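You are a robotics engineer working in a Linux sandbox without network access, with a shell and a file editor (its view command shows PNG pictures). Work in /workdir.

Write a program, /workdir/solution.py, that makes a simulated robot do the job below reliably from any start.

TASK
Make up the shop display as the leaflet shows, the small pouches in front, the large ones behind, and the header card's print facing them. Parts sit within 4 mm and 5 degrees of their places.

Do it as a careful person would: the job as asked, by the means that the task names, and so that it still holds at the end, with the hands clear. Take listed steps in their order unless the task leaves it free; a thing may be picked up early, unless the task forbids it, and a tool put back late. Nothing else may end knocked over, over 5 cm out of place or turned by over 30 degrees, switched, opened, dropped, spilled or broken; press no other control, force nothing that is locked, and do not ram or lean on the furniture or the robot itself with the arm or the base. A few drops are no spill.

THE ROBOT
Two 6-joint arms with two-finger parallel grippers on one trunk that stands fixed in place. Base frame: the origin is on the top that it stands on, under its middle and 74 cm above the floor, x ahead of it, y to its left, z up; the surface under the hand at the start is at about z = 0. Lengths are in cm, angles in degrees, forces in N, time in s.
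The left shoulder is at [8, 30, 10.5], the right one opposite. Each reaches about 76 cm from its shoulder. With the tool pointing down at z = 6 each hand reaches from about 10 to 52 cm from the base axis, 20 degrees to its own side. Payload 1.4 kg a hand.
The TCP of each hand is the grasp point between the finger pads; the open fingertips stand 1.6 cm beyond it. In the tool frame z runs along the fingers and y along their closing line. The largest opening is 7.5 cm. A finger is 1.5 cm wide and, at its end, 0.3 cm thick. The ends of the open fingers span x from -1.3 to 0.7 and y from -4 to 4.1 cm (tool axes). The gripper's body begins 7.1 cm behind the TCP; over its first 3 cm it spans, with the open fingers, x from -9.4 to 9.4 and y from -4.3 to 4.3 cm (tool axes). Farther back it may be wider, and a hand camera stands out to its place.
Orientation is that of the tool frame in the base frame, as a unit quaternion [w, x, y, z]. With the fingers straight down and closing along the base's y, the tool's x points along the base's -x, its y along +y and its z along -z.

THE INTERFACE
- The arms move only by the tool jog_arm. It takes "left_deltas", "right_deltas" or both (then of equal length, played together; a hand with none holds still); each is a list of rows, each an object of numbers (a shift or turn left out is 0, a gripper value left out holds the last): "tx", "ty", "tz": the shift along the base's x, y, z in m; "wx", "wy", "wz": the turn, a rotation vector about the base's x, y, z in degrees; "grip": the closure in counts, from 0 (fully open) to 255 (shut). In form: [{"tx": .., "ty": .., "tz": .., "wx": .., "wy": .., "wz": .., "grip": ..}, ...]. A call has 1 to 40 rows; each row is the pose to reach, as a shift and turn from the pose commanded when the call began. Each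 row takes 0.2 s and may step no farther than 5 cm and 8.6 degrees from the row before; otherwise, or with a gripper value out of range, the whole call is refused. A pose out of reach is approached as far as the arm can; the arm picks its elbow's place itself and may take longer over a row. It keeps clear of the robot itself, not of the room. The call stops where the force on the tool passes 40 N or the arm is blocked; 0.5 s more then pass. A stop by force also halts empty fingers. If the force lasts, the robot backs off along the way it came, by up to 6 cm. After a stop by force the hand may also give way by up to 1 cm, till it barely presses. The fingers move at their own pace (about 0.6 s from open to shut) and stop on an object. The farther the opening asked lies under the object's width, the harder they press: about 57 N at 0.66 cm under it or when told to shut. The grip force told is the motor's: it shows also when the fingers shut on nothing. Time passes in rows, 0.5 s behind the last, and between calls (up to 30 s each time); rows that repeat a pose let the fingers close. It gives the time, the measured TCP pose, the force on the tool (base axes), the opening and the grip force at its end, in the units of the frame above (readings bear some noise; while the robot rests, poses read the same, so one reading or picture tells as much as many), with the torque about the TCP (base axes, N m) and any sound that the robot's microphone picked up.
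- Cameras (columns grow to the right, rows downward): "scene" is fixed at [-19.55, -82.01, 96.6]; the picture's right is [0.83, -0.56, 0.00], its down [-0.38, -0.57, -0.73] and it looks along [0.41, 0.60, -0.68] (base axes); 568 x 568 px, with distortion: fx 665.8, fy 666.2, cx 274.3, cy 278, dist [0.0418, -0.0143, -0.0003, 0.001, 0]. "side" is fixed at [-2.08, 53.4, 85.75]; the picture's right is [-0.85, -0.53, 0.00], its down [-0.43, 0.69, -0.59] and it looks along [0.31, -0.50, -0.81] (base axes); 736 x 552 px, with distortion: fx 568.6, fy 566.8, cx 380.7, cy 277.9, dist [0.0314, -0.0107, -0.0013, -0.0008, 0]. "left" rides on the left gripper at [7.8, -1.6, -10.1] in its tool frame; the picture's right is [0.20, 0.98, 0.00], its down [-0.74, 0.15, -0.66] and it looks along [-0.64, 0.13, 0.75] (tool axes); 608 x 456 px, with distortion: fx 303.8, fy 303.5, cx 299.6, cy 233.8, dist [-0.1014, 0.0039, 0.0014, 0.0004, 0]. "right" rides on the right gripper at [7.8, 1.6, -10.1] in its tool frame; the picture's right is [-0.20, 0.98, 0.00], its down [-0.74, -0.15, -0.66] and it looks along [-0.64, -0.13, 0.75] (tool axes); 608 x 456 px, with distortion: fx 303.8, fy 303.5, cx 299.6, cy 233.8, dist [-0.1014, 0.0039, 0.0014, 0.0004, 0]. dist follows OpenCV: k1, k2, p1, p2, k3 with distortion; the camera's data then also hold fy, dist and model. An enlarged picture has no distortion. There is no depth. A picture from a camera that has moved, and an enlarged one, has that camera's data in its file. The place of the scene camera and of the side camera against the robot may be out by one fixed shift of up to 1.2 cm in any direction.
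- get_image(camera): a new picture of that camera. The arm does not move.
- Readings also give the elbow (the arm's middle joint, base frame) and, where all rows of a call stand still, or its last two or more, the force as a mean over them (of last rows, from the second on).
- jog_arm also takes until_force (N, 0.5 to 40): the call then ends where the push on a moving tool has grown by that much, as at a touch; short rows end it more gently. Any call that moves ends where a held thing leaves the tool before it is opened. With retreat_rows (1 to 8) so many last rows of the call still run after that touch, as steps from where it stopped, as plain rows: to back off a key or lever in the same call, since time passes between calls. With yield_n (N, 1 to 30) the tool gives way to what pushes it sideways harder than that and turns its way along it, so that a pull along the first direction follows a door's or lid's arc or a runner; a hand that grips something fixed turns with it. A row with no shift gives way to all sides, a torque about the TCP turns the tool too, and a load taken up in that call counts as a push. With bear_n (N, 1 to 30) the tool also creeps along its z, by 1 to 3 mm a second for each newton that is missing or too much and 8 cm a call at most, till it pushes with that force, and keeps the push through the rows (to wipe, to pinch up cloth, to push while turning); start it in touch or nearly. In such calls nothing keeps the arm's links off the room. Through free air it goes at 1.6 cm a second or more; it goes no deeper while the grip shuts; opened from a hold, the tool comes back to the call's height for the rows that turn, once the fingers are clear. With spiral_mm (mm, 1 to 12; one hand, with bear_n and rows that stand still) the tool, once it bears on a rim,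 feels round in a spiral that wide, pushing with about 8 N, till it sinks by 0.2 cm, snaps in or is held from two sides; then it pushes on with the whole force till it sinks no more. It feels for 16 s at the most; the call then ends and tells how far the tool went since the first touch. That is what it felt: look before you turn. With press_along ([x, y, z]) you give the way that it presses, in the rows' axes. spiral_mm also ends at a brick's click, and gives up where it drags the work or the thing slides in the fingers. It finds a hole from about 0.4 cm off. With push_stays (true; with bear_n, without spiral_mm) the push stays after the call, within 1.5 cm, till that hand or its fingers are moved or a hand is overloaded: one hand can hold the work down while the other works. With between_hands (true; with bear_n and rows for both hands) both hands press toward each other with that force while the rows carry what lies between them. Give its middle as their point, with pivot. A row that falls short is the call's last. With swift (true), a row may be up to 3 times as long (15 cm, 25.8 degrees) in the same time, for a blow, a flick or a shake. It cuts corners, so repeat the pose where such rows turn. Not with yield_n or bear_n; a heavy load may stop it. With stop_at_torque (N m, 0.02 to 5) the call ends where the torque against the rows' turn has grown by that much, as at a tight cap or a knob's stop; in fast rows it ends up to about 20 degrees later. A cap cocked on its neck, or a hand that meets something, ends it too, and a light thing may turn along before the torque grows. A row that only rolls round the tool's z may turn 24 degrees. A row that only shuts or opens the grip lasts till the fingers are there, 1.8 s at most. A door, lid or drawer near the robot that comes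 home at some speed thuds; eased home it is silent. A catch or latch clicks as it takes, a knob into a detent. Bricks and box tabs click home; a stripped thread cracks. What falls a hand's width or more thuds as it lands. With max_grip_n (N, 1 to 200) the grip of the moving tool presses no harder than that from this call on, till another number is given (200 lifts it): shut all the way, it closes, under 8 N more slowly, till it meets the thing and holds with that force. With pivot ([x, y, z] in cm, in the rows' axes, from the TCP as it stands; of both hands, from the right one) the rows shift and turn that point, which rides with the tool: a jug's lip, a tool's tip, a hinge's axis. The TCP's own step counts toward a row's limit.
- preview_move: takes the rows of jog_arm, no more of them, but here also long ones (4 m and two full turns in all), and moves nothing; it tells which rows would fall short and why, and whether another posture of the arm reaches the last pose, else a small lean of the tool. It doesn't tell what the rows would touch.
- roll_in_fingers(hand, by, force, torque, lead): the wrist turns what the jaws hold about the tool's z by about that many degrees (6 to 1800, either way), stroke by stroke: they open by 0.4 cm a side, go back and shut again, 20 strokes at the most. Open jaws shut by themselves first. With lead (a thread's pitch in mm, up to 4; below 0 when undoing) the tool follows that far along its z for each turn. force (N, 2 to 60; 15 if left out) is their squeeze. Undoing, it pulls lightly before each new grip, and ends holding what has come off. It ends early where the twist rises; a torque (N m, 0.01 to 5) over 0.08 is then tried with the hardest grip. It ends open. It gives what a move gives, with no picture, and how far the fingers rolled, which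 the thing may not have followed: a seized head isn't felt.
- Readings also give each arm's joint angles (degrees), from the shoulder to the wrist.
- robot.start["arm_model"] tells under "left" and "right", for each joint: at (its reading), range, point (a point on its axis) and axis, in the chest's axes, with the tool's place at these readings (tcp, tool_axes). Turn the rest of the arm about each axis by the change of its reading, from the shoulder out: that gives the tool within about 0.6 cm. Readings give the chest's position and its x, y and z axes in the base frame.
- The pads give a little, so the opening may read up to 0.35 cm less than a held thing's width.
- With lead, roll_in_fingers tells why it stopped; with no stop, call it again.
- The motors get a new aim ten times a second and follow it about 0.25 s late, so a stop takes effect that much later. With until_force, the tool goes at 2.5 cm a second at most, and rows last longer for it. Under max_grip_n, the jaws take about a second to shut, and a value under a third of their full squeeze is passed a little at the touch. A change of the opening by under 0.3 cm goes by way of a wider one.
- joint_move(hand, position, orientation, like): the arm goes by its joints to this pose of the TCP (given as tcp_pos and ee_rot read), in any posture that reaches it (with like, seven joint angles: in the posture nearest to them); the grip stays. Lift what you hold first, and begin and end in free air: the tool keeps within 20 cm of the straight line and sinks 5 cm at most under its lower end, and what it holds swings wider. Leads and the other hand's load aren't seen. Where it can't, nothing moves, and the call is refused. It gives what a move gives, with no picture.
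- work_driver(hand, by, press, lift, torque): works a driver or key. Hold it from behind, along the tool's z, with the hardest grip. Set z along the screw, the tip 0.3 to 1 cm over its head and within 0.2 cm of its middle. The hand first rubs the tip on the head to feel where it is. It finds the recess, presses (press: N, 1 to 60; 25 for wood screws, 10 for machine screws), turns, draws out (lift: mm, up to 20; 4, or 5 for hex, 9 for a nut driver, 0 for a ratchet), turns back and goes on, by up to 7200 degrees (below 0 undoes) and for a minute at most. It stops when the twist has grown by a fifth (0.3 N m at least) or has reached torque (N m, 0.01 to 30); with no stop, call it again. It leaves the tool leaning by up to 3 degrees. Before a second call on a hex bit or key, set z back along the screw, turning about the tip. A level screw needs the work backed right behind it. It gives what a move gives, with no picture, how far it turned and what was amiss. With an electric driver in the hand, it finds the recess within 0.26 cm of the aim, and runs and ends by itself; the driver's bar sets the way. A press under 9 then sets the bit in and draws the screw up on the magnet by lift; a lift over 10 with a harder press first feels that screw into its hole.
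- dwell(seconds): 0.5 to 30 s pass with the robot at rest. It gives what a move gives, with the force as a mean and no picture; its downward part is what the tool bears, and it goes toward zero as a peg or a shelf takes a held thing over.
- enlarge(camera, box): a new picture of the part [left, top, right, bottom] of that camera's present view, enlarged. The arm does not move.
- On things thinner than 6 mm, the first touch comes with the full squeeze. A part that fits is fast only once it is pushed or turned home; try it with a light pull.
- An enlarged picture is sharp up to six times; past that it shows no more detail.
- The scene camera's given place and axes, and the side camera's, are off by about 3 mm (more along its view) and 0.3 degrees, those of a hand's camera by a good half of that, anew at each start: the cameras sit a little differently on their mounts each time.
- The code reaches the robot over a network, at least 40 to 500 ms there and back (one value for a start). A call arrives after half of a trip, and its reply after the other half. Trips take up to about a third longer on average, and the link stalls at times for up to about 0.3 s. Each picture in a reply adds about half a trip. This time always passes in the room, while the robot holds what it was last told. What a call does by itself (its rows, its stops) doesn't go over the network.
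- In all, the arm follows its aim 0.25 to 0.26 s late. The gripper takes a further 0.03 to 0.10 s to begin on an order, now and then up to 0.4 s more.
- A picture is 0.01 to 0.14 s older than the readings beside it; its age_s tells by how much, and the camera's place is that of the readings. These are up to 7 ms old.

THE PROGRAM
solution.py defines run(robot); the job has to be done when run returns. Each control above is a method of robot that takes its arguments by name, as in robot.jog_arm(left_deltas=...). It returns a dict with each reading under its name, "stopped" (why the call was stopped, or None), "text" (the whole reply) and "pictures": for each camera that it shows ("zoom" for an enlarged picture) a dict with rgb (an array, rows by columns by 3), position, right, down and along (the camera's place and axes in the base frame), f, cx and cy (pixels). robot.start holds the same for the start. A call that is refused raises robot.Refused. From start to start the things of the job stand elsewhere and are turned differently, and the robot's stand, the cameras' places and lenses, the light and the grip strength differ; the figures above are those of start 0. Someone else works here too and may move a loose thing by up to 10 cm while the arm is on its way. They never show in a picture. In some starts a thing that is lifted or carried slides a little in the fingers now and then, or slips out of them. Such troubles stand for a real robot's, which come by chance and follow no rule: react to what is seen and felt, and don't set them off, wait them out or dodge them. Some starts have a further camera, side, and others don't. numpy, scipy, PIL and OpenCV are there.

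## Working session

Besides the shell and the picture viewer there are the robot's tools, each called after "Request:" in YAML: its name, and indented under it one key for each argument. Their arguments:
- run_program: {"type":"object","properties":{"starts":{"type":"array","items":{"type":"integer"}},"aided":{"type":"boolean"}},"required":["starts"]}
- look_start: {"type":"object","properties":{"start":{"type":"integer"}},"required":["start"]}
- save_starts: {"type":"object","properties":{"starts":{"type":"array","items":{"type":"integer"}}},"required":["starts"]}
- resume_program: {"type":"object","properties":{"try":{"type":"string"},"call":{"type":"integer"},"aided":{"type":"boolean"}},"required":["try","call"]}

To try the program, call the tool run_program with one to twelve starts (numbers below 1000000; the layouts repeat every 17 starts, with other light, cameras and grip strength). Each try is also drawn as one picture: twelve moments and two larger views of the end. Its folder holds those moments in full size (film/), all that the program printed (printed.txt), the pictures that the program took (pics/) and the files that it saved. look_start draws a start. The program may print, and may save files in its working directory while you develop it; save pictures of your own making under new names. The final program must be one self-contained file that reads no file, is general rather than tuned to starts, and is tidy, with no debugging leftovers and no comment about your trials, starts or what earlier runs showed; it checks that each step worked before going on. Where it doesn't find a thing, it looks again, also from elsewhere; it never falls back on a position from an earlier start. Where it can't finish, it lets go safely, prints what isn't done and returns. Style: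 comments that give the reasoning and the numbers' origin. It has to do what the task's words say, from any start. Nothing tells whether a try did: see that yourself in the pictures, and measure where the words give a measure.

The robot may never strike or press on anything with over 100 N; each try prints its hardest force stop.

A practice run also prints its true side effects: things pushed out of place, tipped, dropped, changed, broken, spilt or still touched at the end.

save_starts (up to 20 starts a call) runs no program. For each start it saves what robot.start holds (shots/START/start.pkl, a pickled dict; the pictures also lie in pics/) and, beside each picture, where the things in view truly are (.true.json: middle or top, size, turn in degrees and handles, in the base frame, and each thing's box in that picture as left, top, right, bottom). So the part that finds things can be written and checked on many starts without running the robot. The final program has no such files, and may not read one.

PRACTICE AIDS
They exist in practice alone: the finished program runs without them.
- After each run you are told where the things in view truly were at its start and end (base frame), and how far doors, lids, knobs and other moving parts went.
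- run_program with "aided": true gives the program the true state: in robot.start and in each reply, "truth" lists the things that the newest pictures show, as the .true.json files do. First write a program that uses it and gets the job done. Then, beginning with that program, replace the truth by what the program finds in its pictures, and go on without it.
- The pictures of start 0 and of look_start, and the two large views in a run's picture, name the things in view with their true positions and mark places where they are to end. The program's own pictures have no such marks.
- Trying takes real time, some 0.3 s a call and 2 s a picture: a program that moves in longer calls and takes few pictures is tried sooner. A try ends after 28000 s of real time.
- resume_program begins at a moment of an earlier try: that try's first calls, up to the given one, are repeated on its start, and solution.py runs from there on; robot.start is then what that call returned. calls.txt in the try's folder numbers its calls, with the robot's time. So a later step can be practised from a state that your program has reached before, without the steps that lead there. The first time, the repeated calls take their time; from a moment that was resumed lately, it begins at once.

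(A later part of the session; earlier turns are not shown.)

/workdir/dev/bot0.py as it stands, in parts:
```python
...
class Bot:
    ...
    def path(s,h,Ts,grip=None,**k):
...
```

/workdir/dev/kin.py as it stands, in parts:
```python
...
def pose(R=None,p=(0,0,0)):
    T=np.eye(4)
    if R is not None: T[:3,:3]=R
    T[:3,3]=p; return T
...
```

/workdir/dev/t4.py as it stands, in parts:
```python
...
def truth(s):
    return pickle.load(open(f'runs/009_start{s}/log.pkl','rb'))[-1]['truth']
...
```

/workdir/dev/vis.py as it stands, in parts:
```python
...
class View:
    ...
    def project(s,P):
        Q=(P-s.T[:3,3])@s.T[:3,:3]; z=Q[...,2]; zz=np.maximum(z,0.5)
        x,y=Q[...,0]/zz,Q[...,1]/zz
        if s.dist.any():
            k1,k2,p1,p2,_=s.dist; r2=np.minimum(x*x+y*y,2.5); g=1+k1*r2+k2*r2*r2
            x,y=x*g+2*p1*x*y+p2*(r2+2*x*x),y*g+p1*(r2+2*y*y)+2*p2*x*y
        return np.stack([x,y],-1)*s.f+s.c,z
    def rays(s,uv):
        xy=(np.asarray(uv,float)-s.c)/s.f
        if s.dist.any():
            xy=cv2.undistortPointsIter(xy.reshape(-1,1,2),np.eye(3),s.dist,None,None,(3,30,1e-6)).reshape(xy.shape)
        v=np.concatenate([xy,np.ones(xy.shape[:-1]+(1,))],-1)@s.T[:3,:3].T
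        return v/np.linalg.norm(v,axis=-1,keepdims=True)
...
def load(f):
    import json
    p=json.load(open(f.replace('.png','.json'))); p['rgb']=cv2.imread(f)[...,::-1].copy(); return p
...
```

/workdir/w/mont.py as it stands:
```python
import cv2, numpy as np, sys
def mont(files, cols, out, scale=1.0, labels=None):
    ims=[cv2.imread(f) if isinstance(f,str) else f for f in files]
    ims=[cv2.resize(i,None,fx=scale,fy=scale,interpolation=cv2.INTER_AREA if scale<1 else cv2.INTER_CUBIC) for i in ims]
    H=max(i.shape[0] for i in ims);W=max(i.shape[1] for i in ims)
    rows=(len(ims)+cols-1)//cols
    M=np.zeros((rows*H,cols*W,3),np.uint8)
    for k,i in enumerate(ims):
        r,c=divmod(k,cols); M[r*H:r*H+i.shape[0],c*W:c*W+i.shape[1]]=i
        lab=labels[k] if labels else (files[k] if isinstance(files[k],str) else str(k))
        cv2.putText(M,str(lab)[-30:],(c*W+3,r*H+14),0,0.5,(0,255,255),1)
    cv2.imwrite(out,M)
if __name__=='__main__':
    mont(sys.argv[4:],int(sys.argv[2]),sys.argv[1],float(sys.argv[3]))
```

View /workdir/start0/pics/000_scene.png

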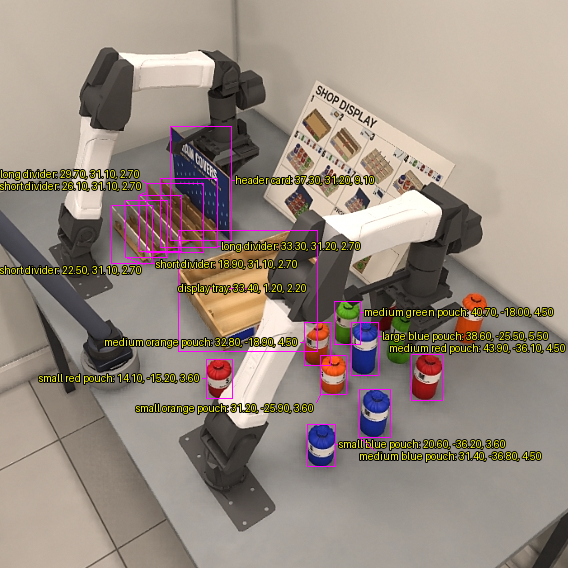

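```bash
cd /workdir; python w/mont.py w/a.png 4 0.75 $(for s in 0 1 2 4 7 8 10 12 13 14 15; do ls runs/009_start$s/pics/*scene.png | tail -1; done); cat shots/0/pics/000_scene.true.json | head -c 2500; python - <<'E'
import pickle
d=pickle.load(open('/workdir/shots/0/start.pkl','rb'))
print(d.keys()); print(d['text'][:1500]); print(d['arm_model']['left'])
E
```

```text
{"time_s": 0.0, "things": [{"name": "display tray", "centre": [33.4, 1.2, 2.2], "size": [26.8, 20.9, 4.4], "yaw": -5.0, "tilt": 0, "foot_top_z": [0.0, 4.4], "box": [178, 230, 317, 351]}, {"name": "short divider", "centre": [18.9, 31.1, 2.7], "size": [18.8, 0.3, 3.8], "yaw": -90.0, "tilt": 0, "foot_top_z": [0.8, 4.6], "box": [111, 205, 152, 263]}, {"name": "short divider", "centre": [22.5, 31.1, 2.7], "size": [18.8, 0.3, 3.8], "yaw": -90.0, "tilt": 0, "foot_top_z": [0.8, 4.6], "box": [125, 200, 167, 257]}, {"name": "short divider", "centre": [26.1, 31.1, 2.7], "size": [18.8, 0.3, 3.8], "yaw": -90.0, "tilt": 0, "foot_top_z": [0.8, 4.6], "box": [139, 195, 181, 251]}, {"name": "long divider", "centre": [29.7, 31.1, 2.7], "size": [25.4, 0.3, 3.8], "yaw": -90.0, "tilt": 0, "foot_top_z": [0.8, 4.6], "box": [146, 183, 203, 252]}, {"name": "long divider", "centre": [33.3, 31.2, 2.7], "size": [25.4, 0.3, 3.8], "yaw": -90.0, "tilt": 0, "foot_top_z": [0.8, 4.6], "box": [160, 178, 217, 247]}, {"name": "header card", "centre": [37.3, 31.2, 9.1], "size": [25.2, 0.3, 16.5], "yaw": -90.0, "tilt": 3, "foot_top_z": [0.8, 17.3], "box": [170, 126, 231, 240]}, {"name": "small blue pouch", "centre": [20.6, -36.2, 3.6], "size": [4.4, 4.4, 7.2], "yaw": -84.0, "tilt": 0, "foot_top_z": [0.0, 7.2], "box": [307, 424, 335, 466]}, {"name": "small orange pouch", "centre": [31.2, -25.9, 3.6], "size": [4.4, 4.4, 7.2], "yaw": -100.0, "tilt":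 0, "foot_top_z": [0.0, 7.2], "box": [320, 355, 346, 394]}, {"name": "small red pouch", "centre": [14.1, -15.2, 3.6], "size": [4.4, 4.4, 7.2], "yaw": -110.0, "tilt": 0, "foot_top_z": [0.0, 7.2], "box": [206, 359, 232, 398]}, {"name": "small green pouch", "centre": [21.1, -17.5, 3.6], "size": [4.4, 4.4, 7.2], "yaw": -93.0, "tilt": 0, "foot_top_z": [0.0, 7.2]}, {"name": "medium blue pouch", "centre": [31.4, -36.8, 4.5], "size": [4.4, 4.4, 9.0], "yaw": -81.0, "tilt": 0, "foot_top_z": [0.0, 9.0], "box": [359, 389, 390, 437]}, {"name": "medium orange pouch", "centre": [32.8, -18.9, 4.5], "size": [4.4, 4.4, 9.0], "yaw": -77.0, "tilt": 0, "foot_top_z": [0.0, 9.0], "box": [304, 322, 330, 365]}, {"name": "medium red pouch", "centre": [43.9, -36.1, 4.5], "size": [4.4, 4.4, 9.0], "yaw": -74.0, "tilt": 0, "foot_top_z": [0.0, 9.0], "box": [411, 354, 442, 400]}, {"name": "medium green pouch", "centre": [40.7, -18.0, 4.5], "size": [4.4, 4.4, 9.0], "yaw": -87.0, "tilt": 0, "foot_top_z": [0.0, 9.0], "box": [334, 301, 360, 344]}, {"name": "large blue pouch", "centre": [38dict_keys(['stopped', 'text', 't', 'left_tcp_pos', 'left_ee_rot', 'left_wrist_force', 'left_moment', 'left_opening', 'left_gripper_force', 'left_joint angles', 'left_elbow', 'right_tcp_pos', 'right_ee_rot', 'right_wrist_force', 'right_moment', 'right_opening', 'right_gripper_force', 'right_joint angles', 'right_elbow', 'chest position', 'chest axes', 'pictures', 'arm_model'])
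t: 0.0
left_tcp_pos: [39.35, 29.73, 11.03]
left_ee_rot: [-0.025, 0.0, 1.0, -0.001]
left_wrist_force: [0.1, -1.0, 1.1]
left_moment: [0.03, 0.02, 0.05]
left_opening: 7.49
left_gripper_force: 0.2
left_joint angles: [0.4, 26.4, 0.0, 75.9, 80.6, 89.9, 0.4]
left_elbow: [19.67, 30.14, 34.17]
right_tcp_pos: [39.96, -29.66, 12.08]
right_ee_rot: [-0.007, 0.001, 1.0, 0.003]
right_wrist_force: [-0.8, 0.1, -1.2]
right_moment: [0.03, -0.02, -0.03]
right_opening: 7.5
right_gripper_force: 0.0
right_joint angles: [0.3, 25.9, 0.0, 73.8, 81.1, 89.6, 0.4]
right_elbow: [19.57, -29.81, 34.16]
chest position: [-0.0, -0.01, 10.5]
chest axes: [[1.0, 0.0, 0.0], [0.0, 1.0, 0.0], [0.0, 0.0, 1.0]]
{'at': [0.37, 26.41, 0.0, 75.86, 80.64, 89.92, 0.41], 'range': [[-148.0, 173.0], [-88.0, 118.0], [0.0, 0.0], [2.0, 175.0], [-88.0, 88.0], [2.0, 178.0], [-118.0, 118.0]], 'point': [[6.0, 30.0, -4.09], [8.0, 29.98, 0.0], [8.0, 29.98, 0.0], [19.74, 29.91, 23.65], [44.96, 29.74, 24.3], [48.53, 29.72, 16.71], [44.4, 29.74, 13.39]], 'axis': [[0.0, 0.0, -1.0], [0.0065, 1.0, 0.0], [0.0, 0.0, 0.0], [0.0065, 1.0, 0.0], [0.0065, 1.0, 0.0], [0.9987, -0.0065, -0.0509], [0.0509, 0.0011, 0.9987]], 'slides': [False, False, False, False, False, False, False], 'tcp': [39.34, 29.73, 0.53], 'tool_axes': [[-0.9987, -0.0007, 0.0509], [-0.0008, 1.0, -0.001], [-0.0509, -0.0011, -0.9987]]}
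```

View /workdir/w/a.png

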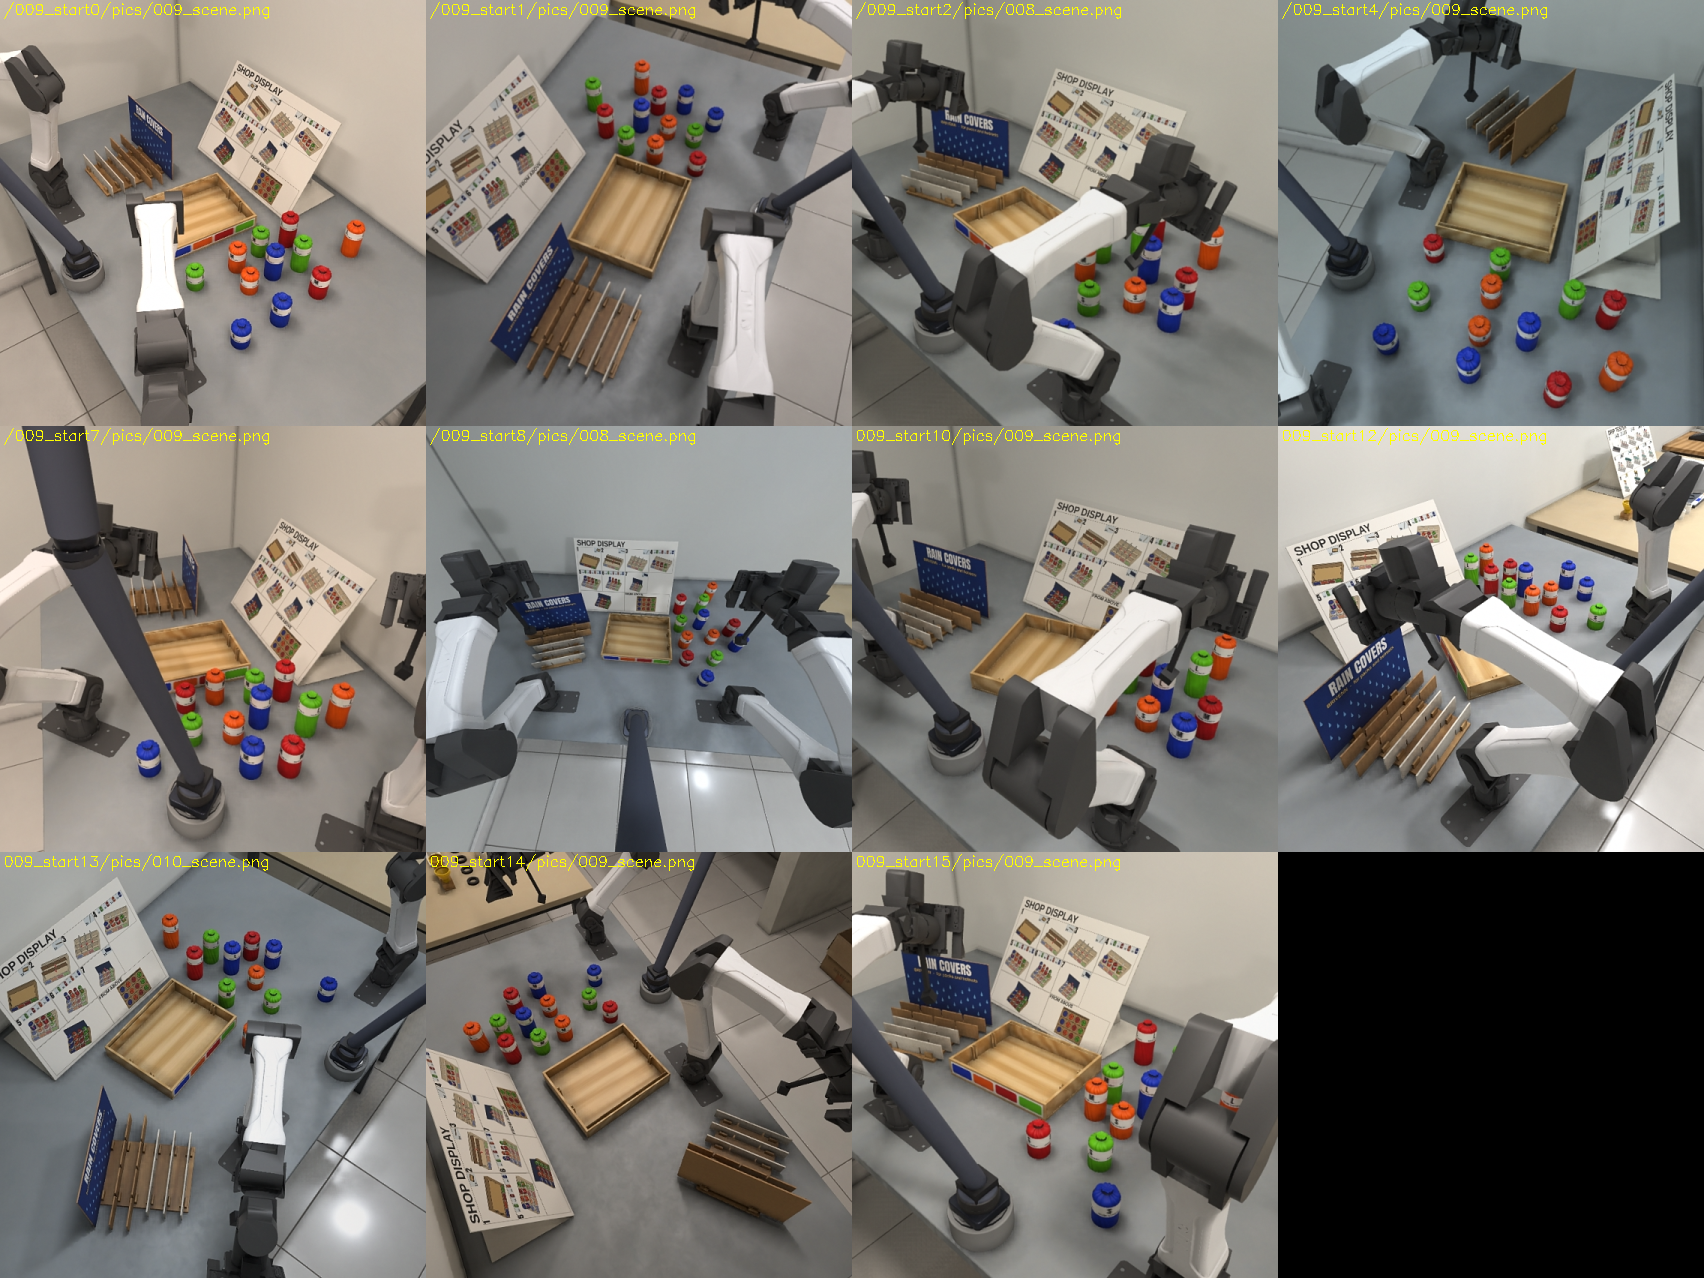

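```bash
cd /workdir; ls runs/009_start0/pics runs/009_start8/pics runs/009_start13/pics runs/009_start4/pics| head -80; python w/mont.py w/a.png 2 1.4 $(ls runs/009_start0/pics/*scene.png | tail -1) $(ls runs/009_start0/pics/*side.png | tail -1) $(ls runs/009_start4/pics/*scene.png | tail -1) $(ls runs/009_start8/pics/*scene.png | tail -1)
```

```text
runs/009_start0/pics:
000_left.json
000_left.png
000_right.json
000_right.png
000_scene.json
000_scene.png
000_side.json
000_side.png
009_scene.json
009_scene.png
010_zoom.json
010_zoom.png
011_zoom.json
011_zoom.png
012_zoom.json
012_zoom.png
013_side.json
013_side.png
014_zoom.json
014_zoom.png
015_zoom.json
015_zoom.png
016_zoom.json
016_zoom.png

runs/009_start13/pics:
000_left.json
000_left.png
000_right.json
000_right.png
000_scene.json
000_scene.png
000_side.json
000_side.png
010_scene.json
010_scene.png
011_zoom.json
011_zoom.png
012_zoom.json
012_zoom.png
013_zoom.json
013_zoom.png
014_side.json
014_side.png
015_zoom.json
015_zoom.png
016_zoom.json
016_zoom.png
017_zoom.json
017_zoom.png

runs/009_start4/pics:
000_left.json
000_left.png
000_right.json
000_right.png
000_scene.json
000_scene.png
000_side.json
000_side.png
009_scene.json
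009_scene.png
010_zoom.json
010_zoom.png
011_zoom.json
011_zoom.png
012_zoom.json
012_zoom.png
013_side.json
013_side.png
014_zoom.json
014_zoom.png
015_zoom.json
015_zoom.png
016_zoom.json
016_zoom.png

runs/009_start8/pics:
000_left.json
```

View /workdir/w/a.png

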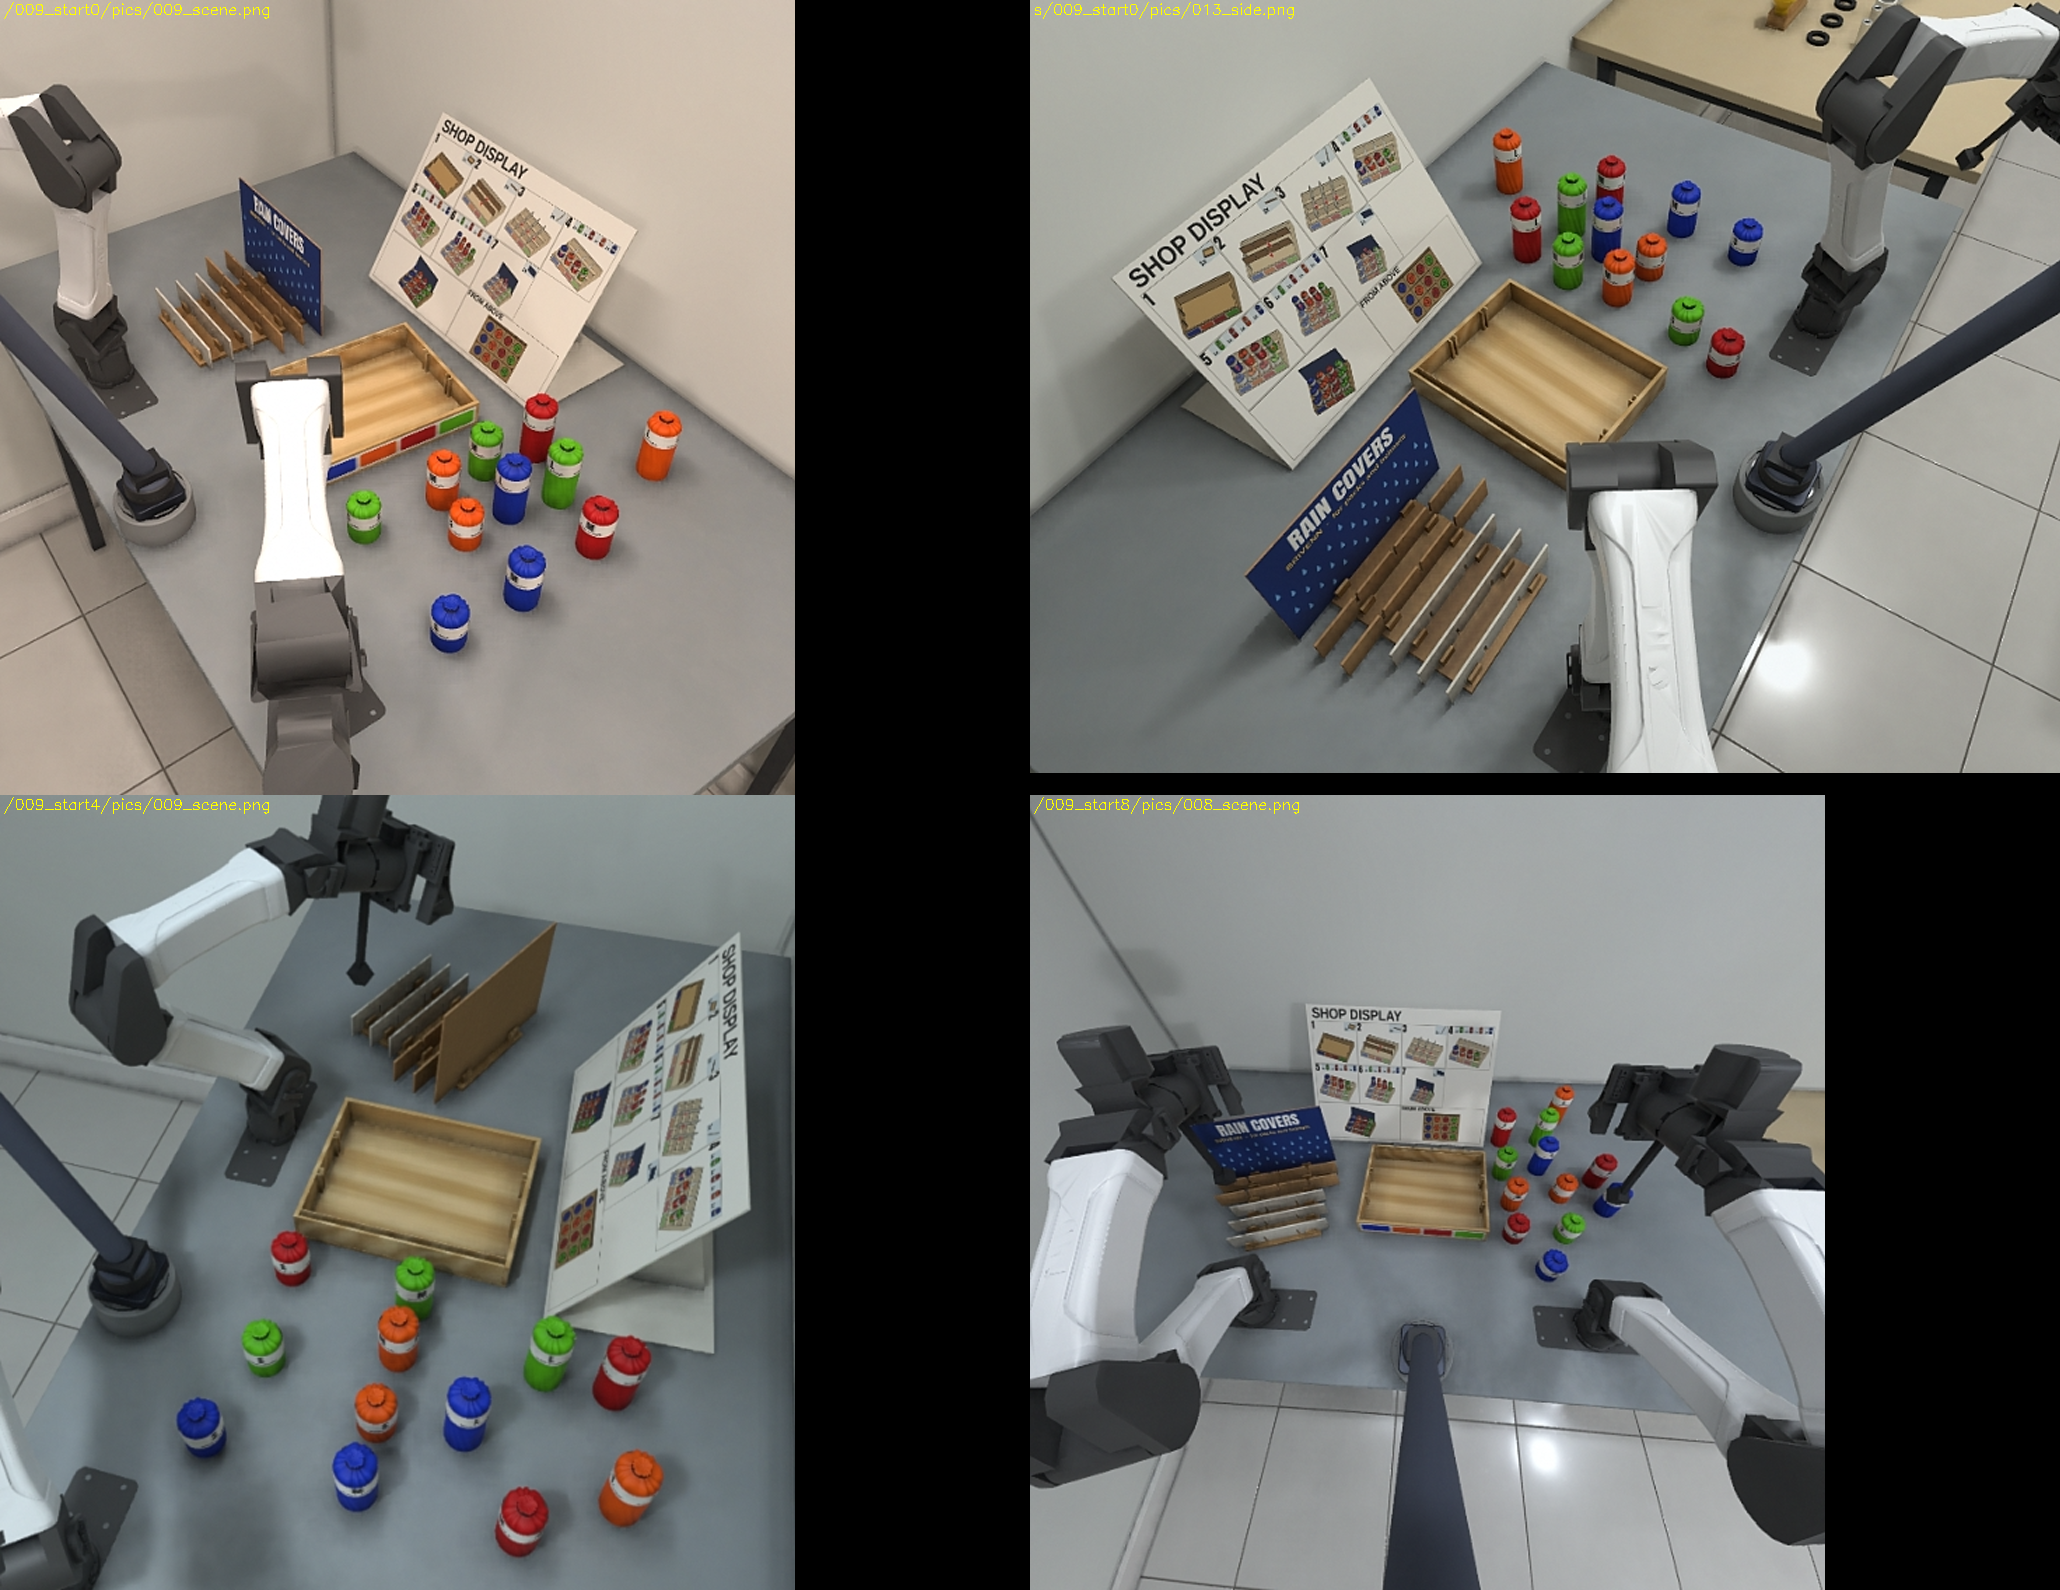

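```bash
cd /workdir; cat > dev/t5.py <<'E'
import sys; sys.path.insert(0,'dev'); sys.path.insert(0,'.')
from t4 import *
from scipy.optimize import least_squares
def V(s,c): return View(load(sorted(glob.glob(f'runs/009_start{s}/pics/*{c}.png'))[-1]))
obs={0:[(V(0,'scene'),(0,0),[(443,113),(636,230),(369,277),None]),(V(0,'side'),(1030,0),[(1113,277),(1369,79),(1293,469),(1483,265)])],
 4:[(V(4,'scene'),(0,795),[(739,933),(750,1210),(573,1068),(545,1316)])],8:[(V(8,'scene'),(1030,795),[(1305,1004),(1501,1011),(1320,1141),(1485,1146)])]}
def res(x):
    w,L,a,z0=x[:4]; out=[]
    for i,(s,o) in enumerate(obs.items()):
        T=pose(rz(x[6+3*i]),[x[4+3*i],x[5+3*i],0])
        P=app(T,[[L*np.sin(a),w/2,z0+L*np.cos(a)],[L*np.sin(a),-w/2,z0+L*np.cos(a)],[0,w/2,z0],[0,-w/2,z0]])
        for v,off,pts in o:
            for p,q in zip(v.project(P)[0],pts):
                if q: out+=list(p-((np.array(q)-off+.5)/1.4-.5))
    return np.r_[out,(z0-.3)*3]
r=least_squares(res,[40,33,.4,0]+[48,0,0]*3); print(r.x[:2],r.x[2]/D,r.x[3],r.x[4:].reshape(3,3)*[1,1,1/D],r.fun.std())
for s in (0,4,8): print(truth(s)[0])
v=V(4,'scene')
for q in ((715,1353),(713,1288)):
    d=v.rays((np.array([q])-(0,795))/1.4)[0]; print(v.T[:3,3]-d*v.T[2,3]/d[2])
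E
python dev/t5.py; python w/mont.py w/a.png 6 0.55 $(for s in $(seq 0 16); do ls shots/$s/pics/000_scene.png; done)
```

```text
[41.605 29.702] 30.61399474456562 0.5461979464575099 [[52.825  7.569  1.299]
 [45.908 30.939  2.853]
 [47.21   7.234  0.98 ]] 0.8406419717151277
{'name': 'display tray', 'centre': [33.4, 1.2, 2.2], 'size': [26.8, 20.9, 4.4], 'yaw': -5.0, 'tilt': 0, 'foot_top_z': [0.0, 4.4]}
{'name': 'display tray', 'centre': [28.6, 23.7, 2.2], 'size': [26.8, 20.9, 4.4], 'yaw': 179.0, 'tilt': 0, 'foot_top_z': [0.0, 4.4]}
{'name': 'display tray', 'centre': [32.5, 0.8, 2.2], 'size': [26.8, 20.9, 4.4], 'yaw': -91.0, 'tilt': 0, 'foot_top_z': [0.0, 4.4]}
[66.269 10.962  0.   ]
[65.734 19.698  0.   ]
```

View /workdir/w/a.png

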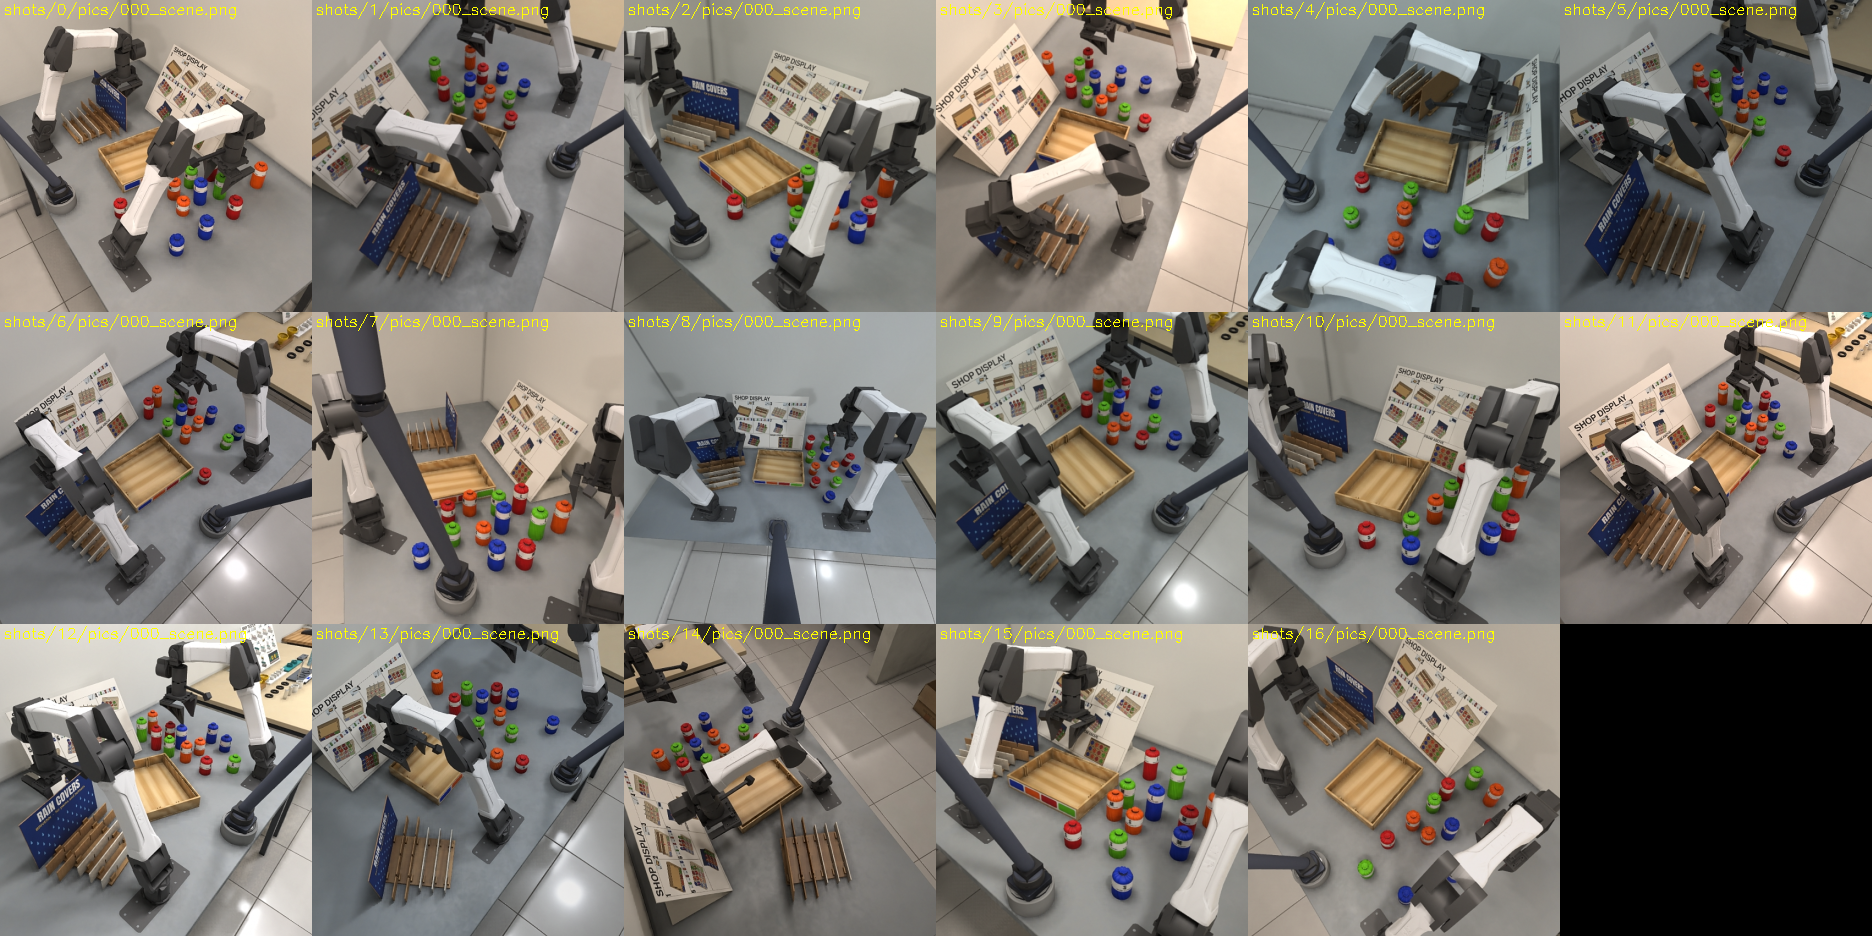

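```bash
cd /workdir
ls runs/008_start16/pics | grep png | tr '\n' ' '; cat runs/008_start16/calls.txt | cut -c1-110 | tail -32
```

```text
000_left.png 000_right.png 000_scene.png 000_side.png 007_left.png 008_zoom.png 012_left.png 013_zoom.png 014_zoom.png 017_left.png 018_zoom.png 019_zoom.png 026_left.png 027_zoom.png 028_zoom.png 029_zoom.png 034_left.png 035_zoom.png 036_zoom.png 037_zoom.png 043_scene.png 044_zoom.png 045_zoom.png 048_scene.png 049_zoom.png 051_right.png 056_scene.png 057_zoom.png 058_zoom.png 061_scene.png 062_zoom.png 064_right.png 070_right.png 075_right.png 39 40.8 s enlarge
40 43.2 s jog_arm
41 44.4 s dwell
42 44.5 s get_image
43 44.8 s enlarge
44 46.1 s dwell
45 46.3 s get_image
46 48.5 s jog_arm
47 51.5 s jog_arm
48 52.7 s dwell
49 52.9 s get_image
50 53.2 s enlarge
51 53.4 s enlarge
52 55.6 s jog_arm
53 56.8 s dwell
54 56.9 s get_image
55 57.2 s enlarge
56 58.5 s dwell
57 58.6 s get_image
58 61.0 s jog_arm
59 62.1 s jog_arm
60 63.1 s jog_arm
61 64.3 s dwell
62 64.5 s get_image
63 65.6 s jog_arm
64 66.7 s jog_arm
65 67.9 s dwell
66 68.0 s get_image
67 69.0 s jog_arm
68 70.1 s jog_arm
69 70.9 s jog_arm
70 71.8 s jog_arm
```

```bash
cd /workdir; p=runs/008_start16/pics; python w/mont.py w/a.png 3 0.9 $p/044_zoom.png $p/045_zoom.png $p/049_zoom.png $p/057_zoom.png $p/058_zoom.png $p/062_zoom.png $p/051_right.png $p/064_right.png $p/070_right.png
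```

```text
(no output)
```

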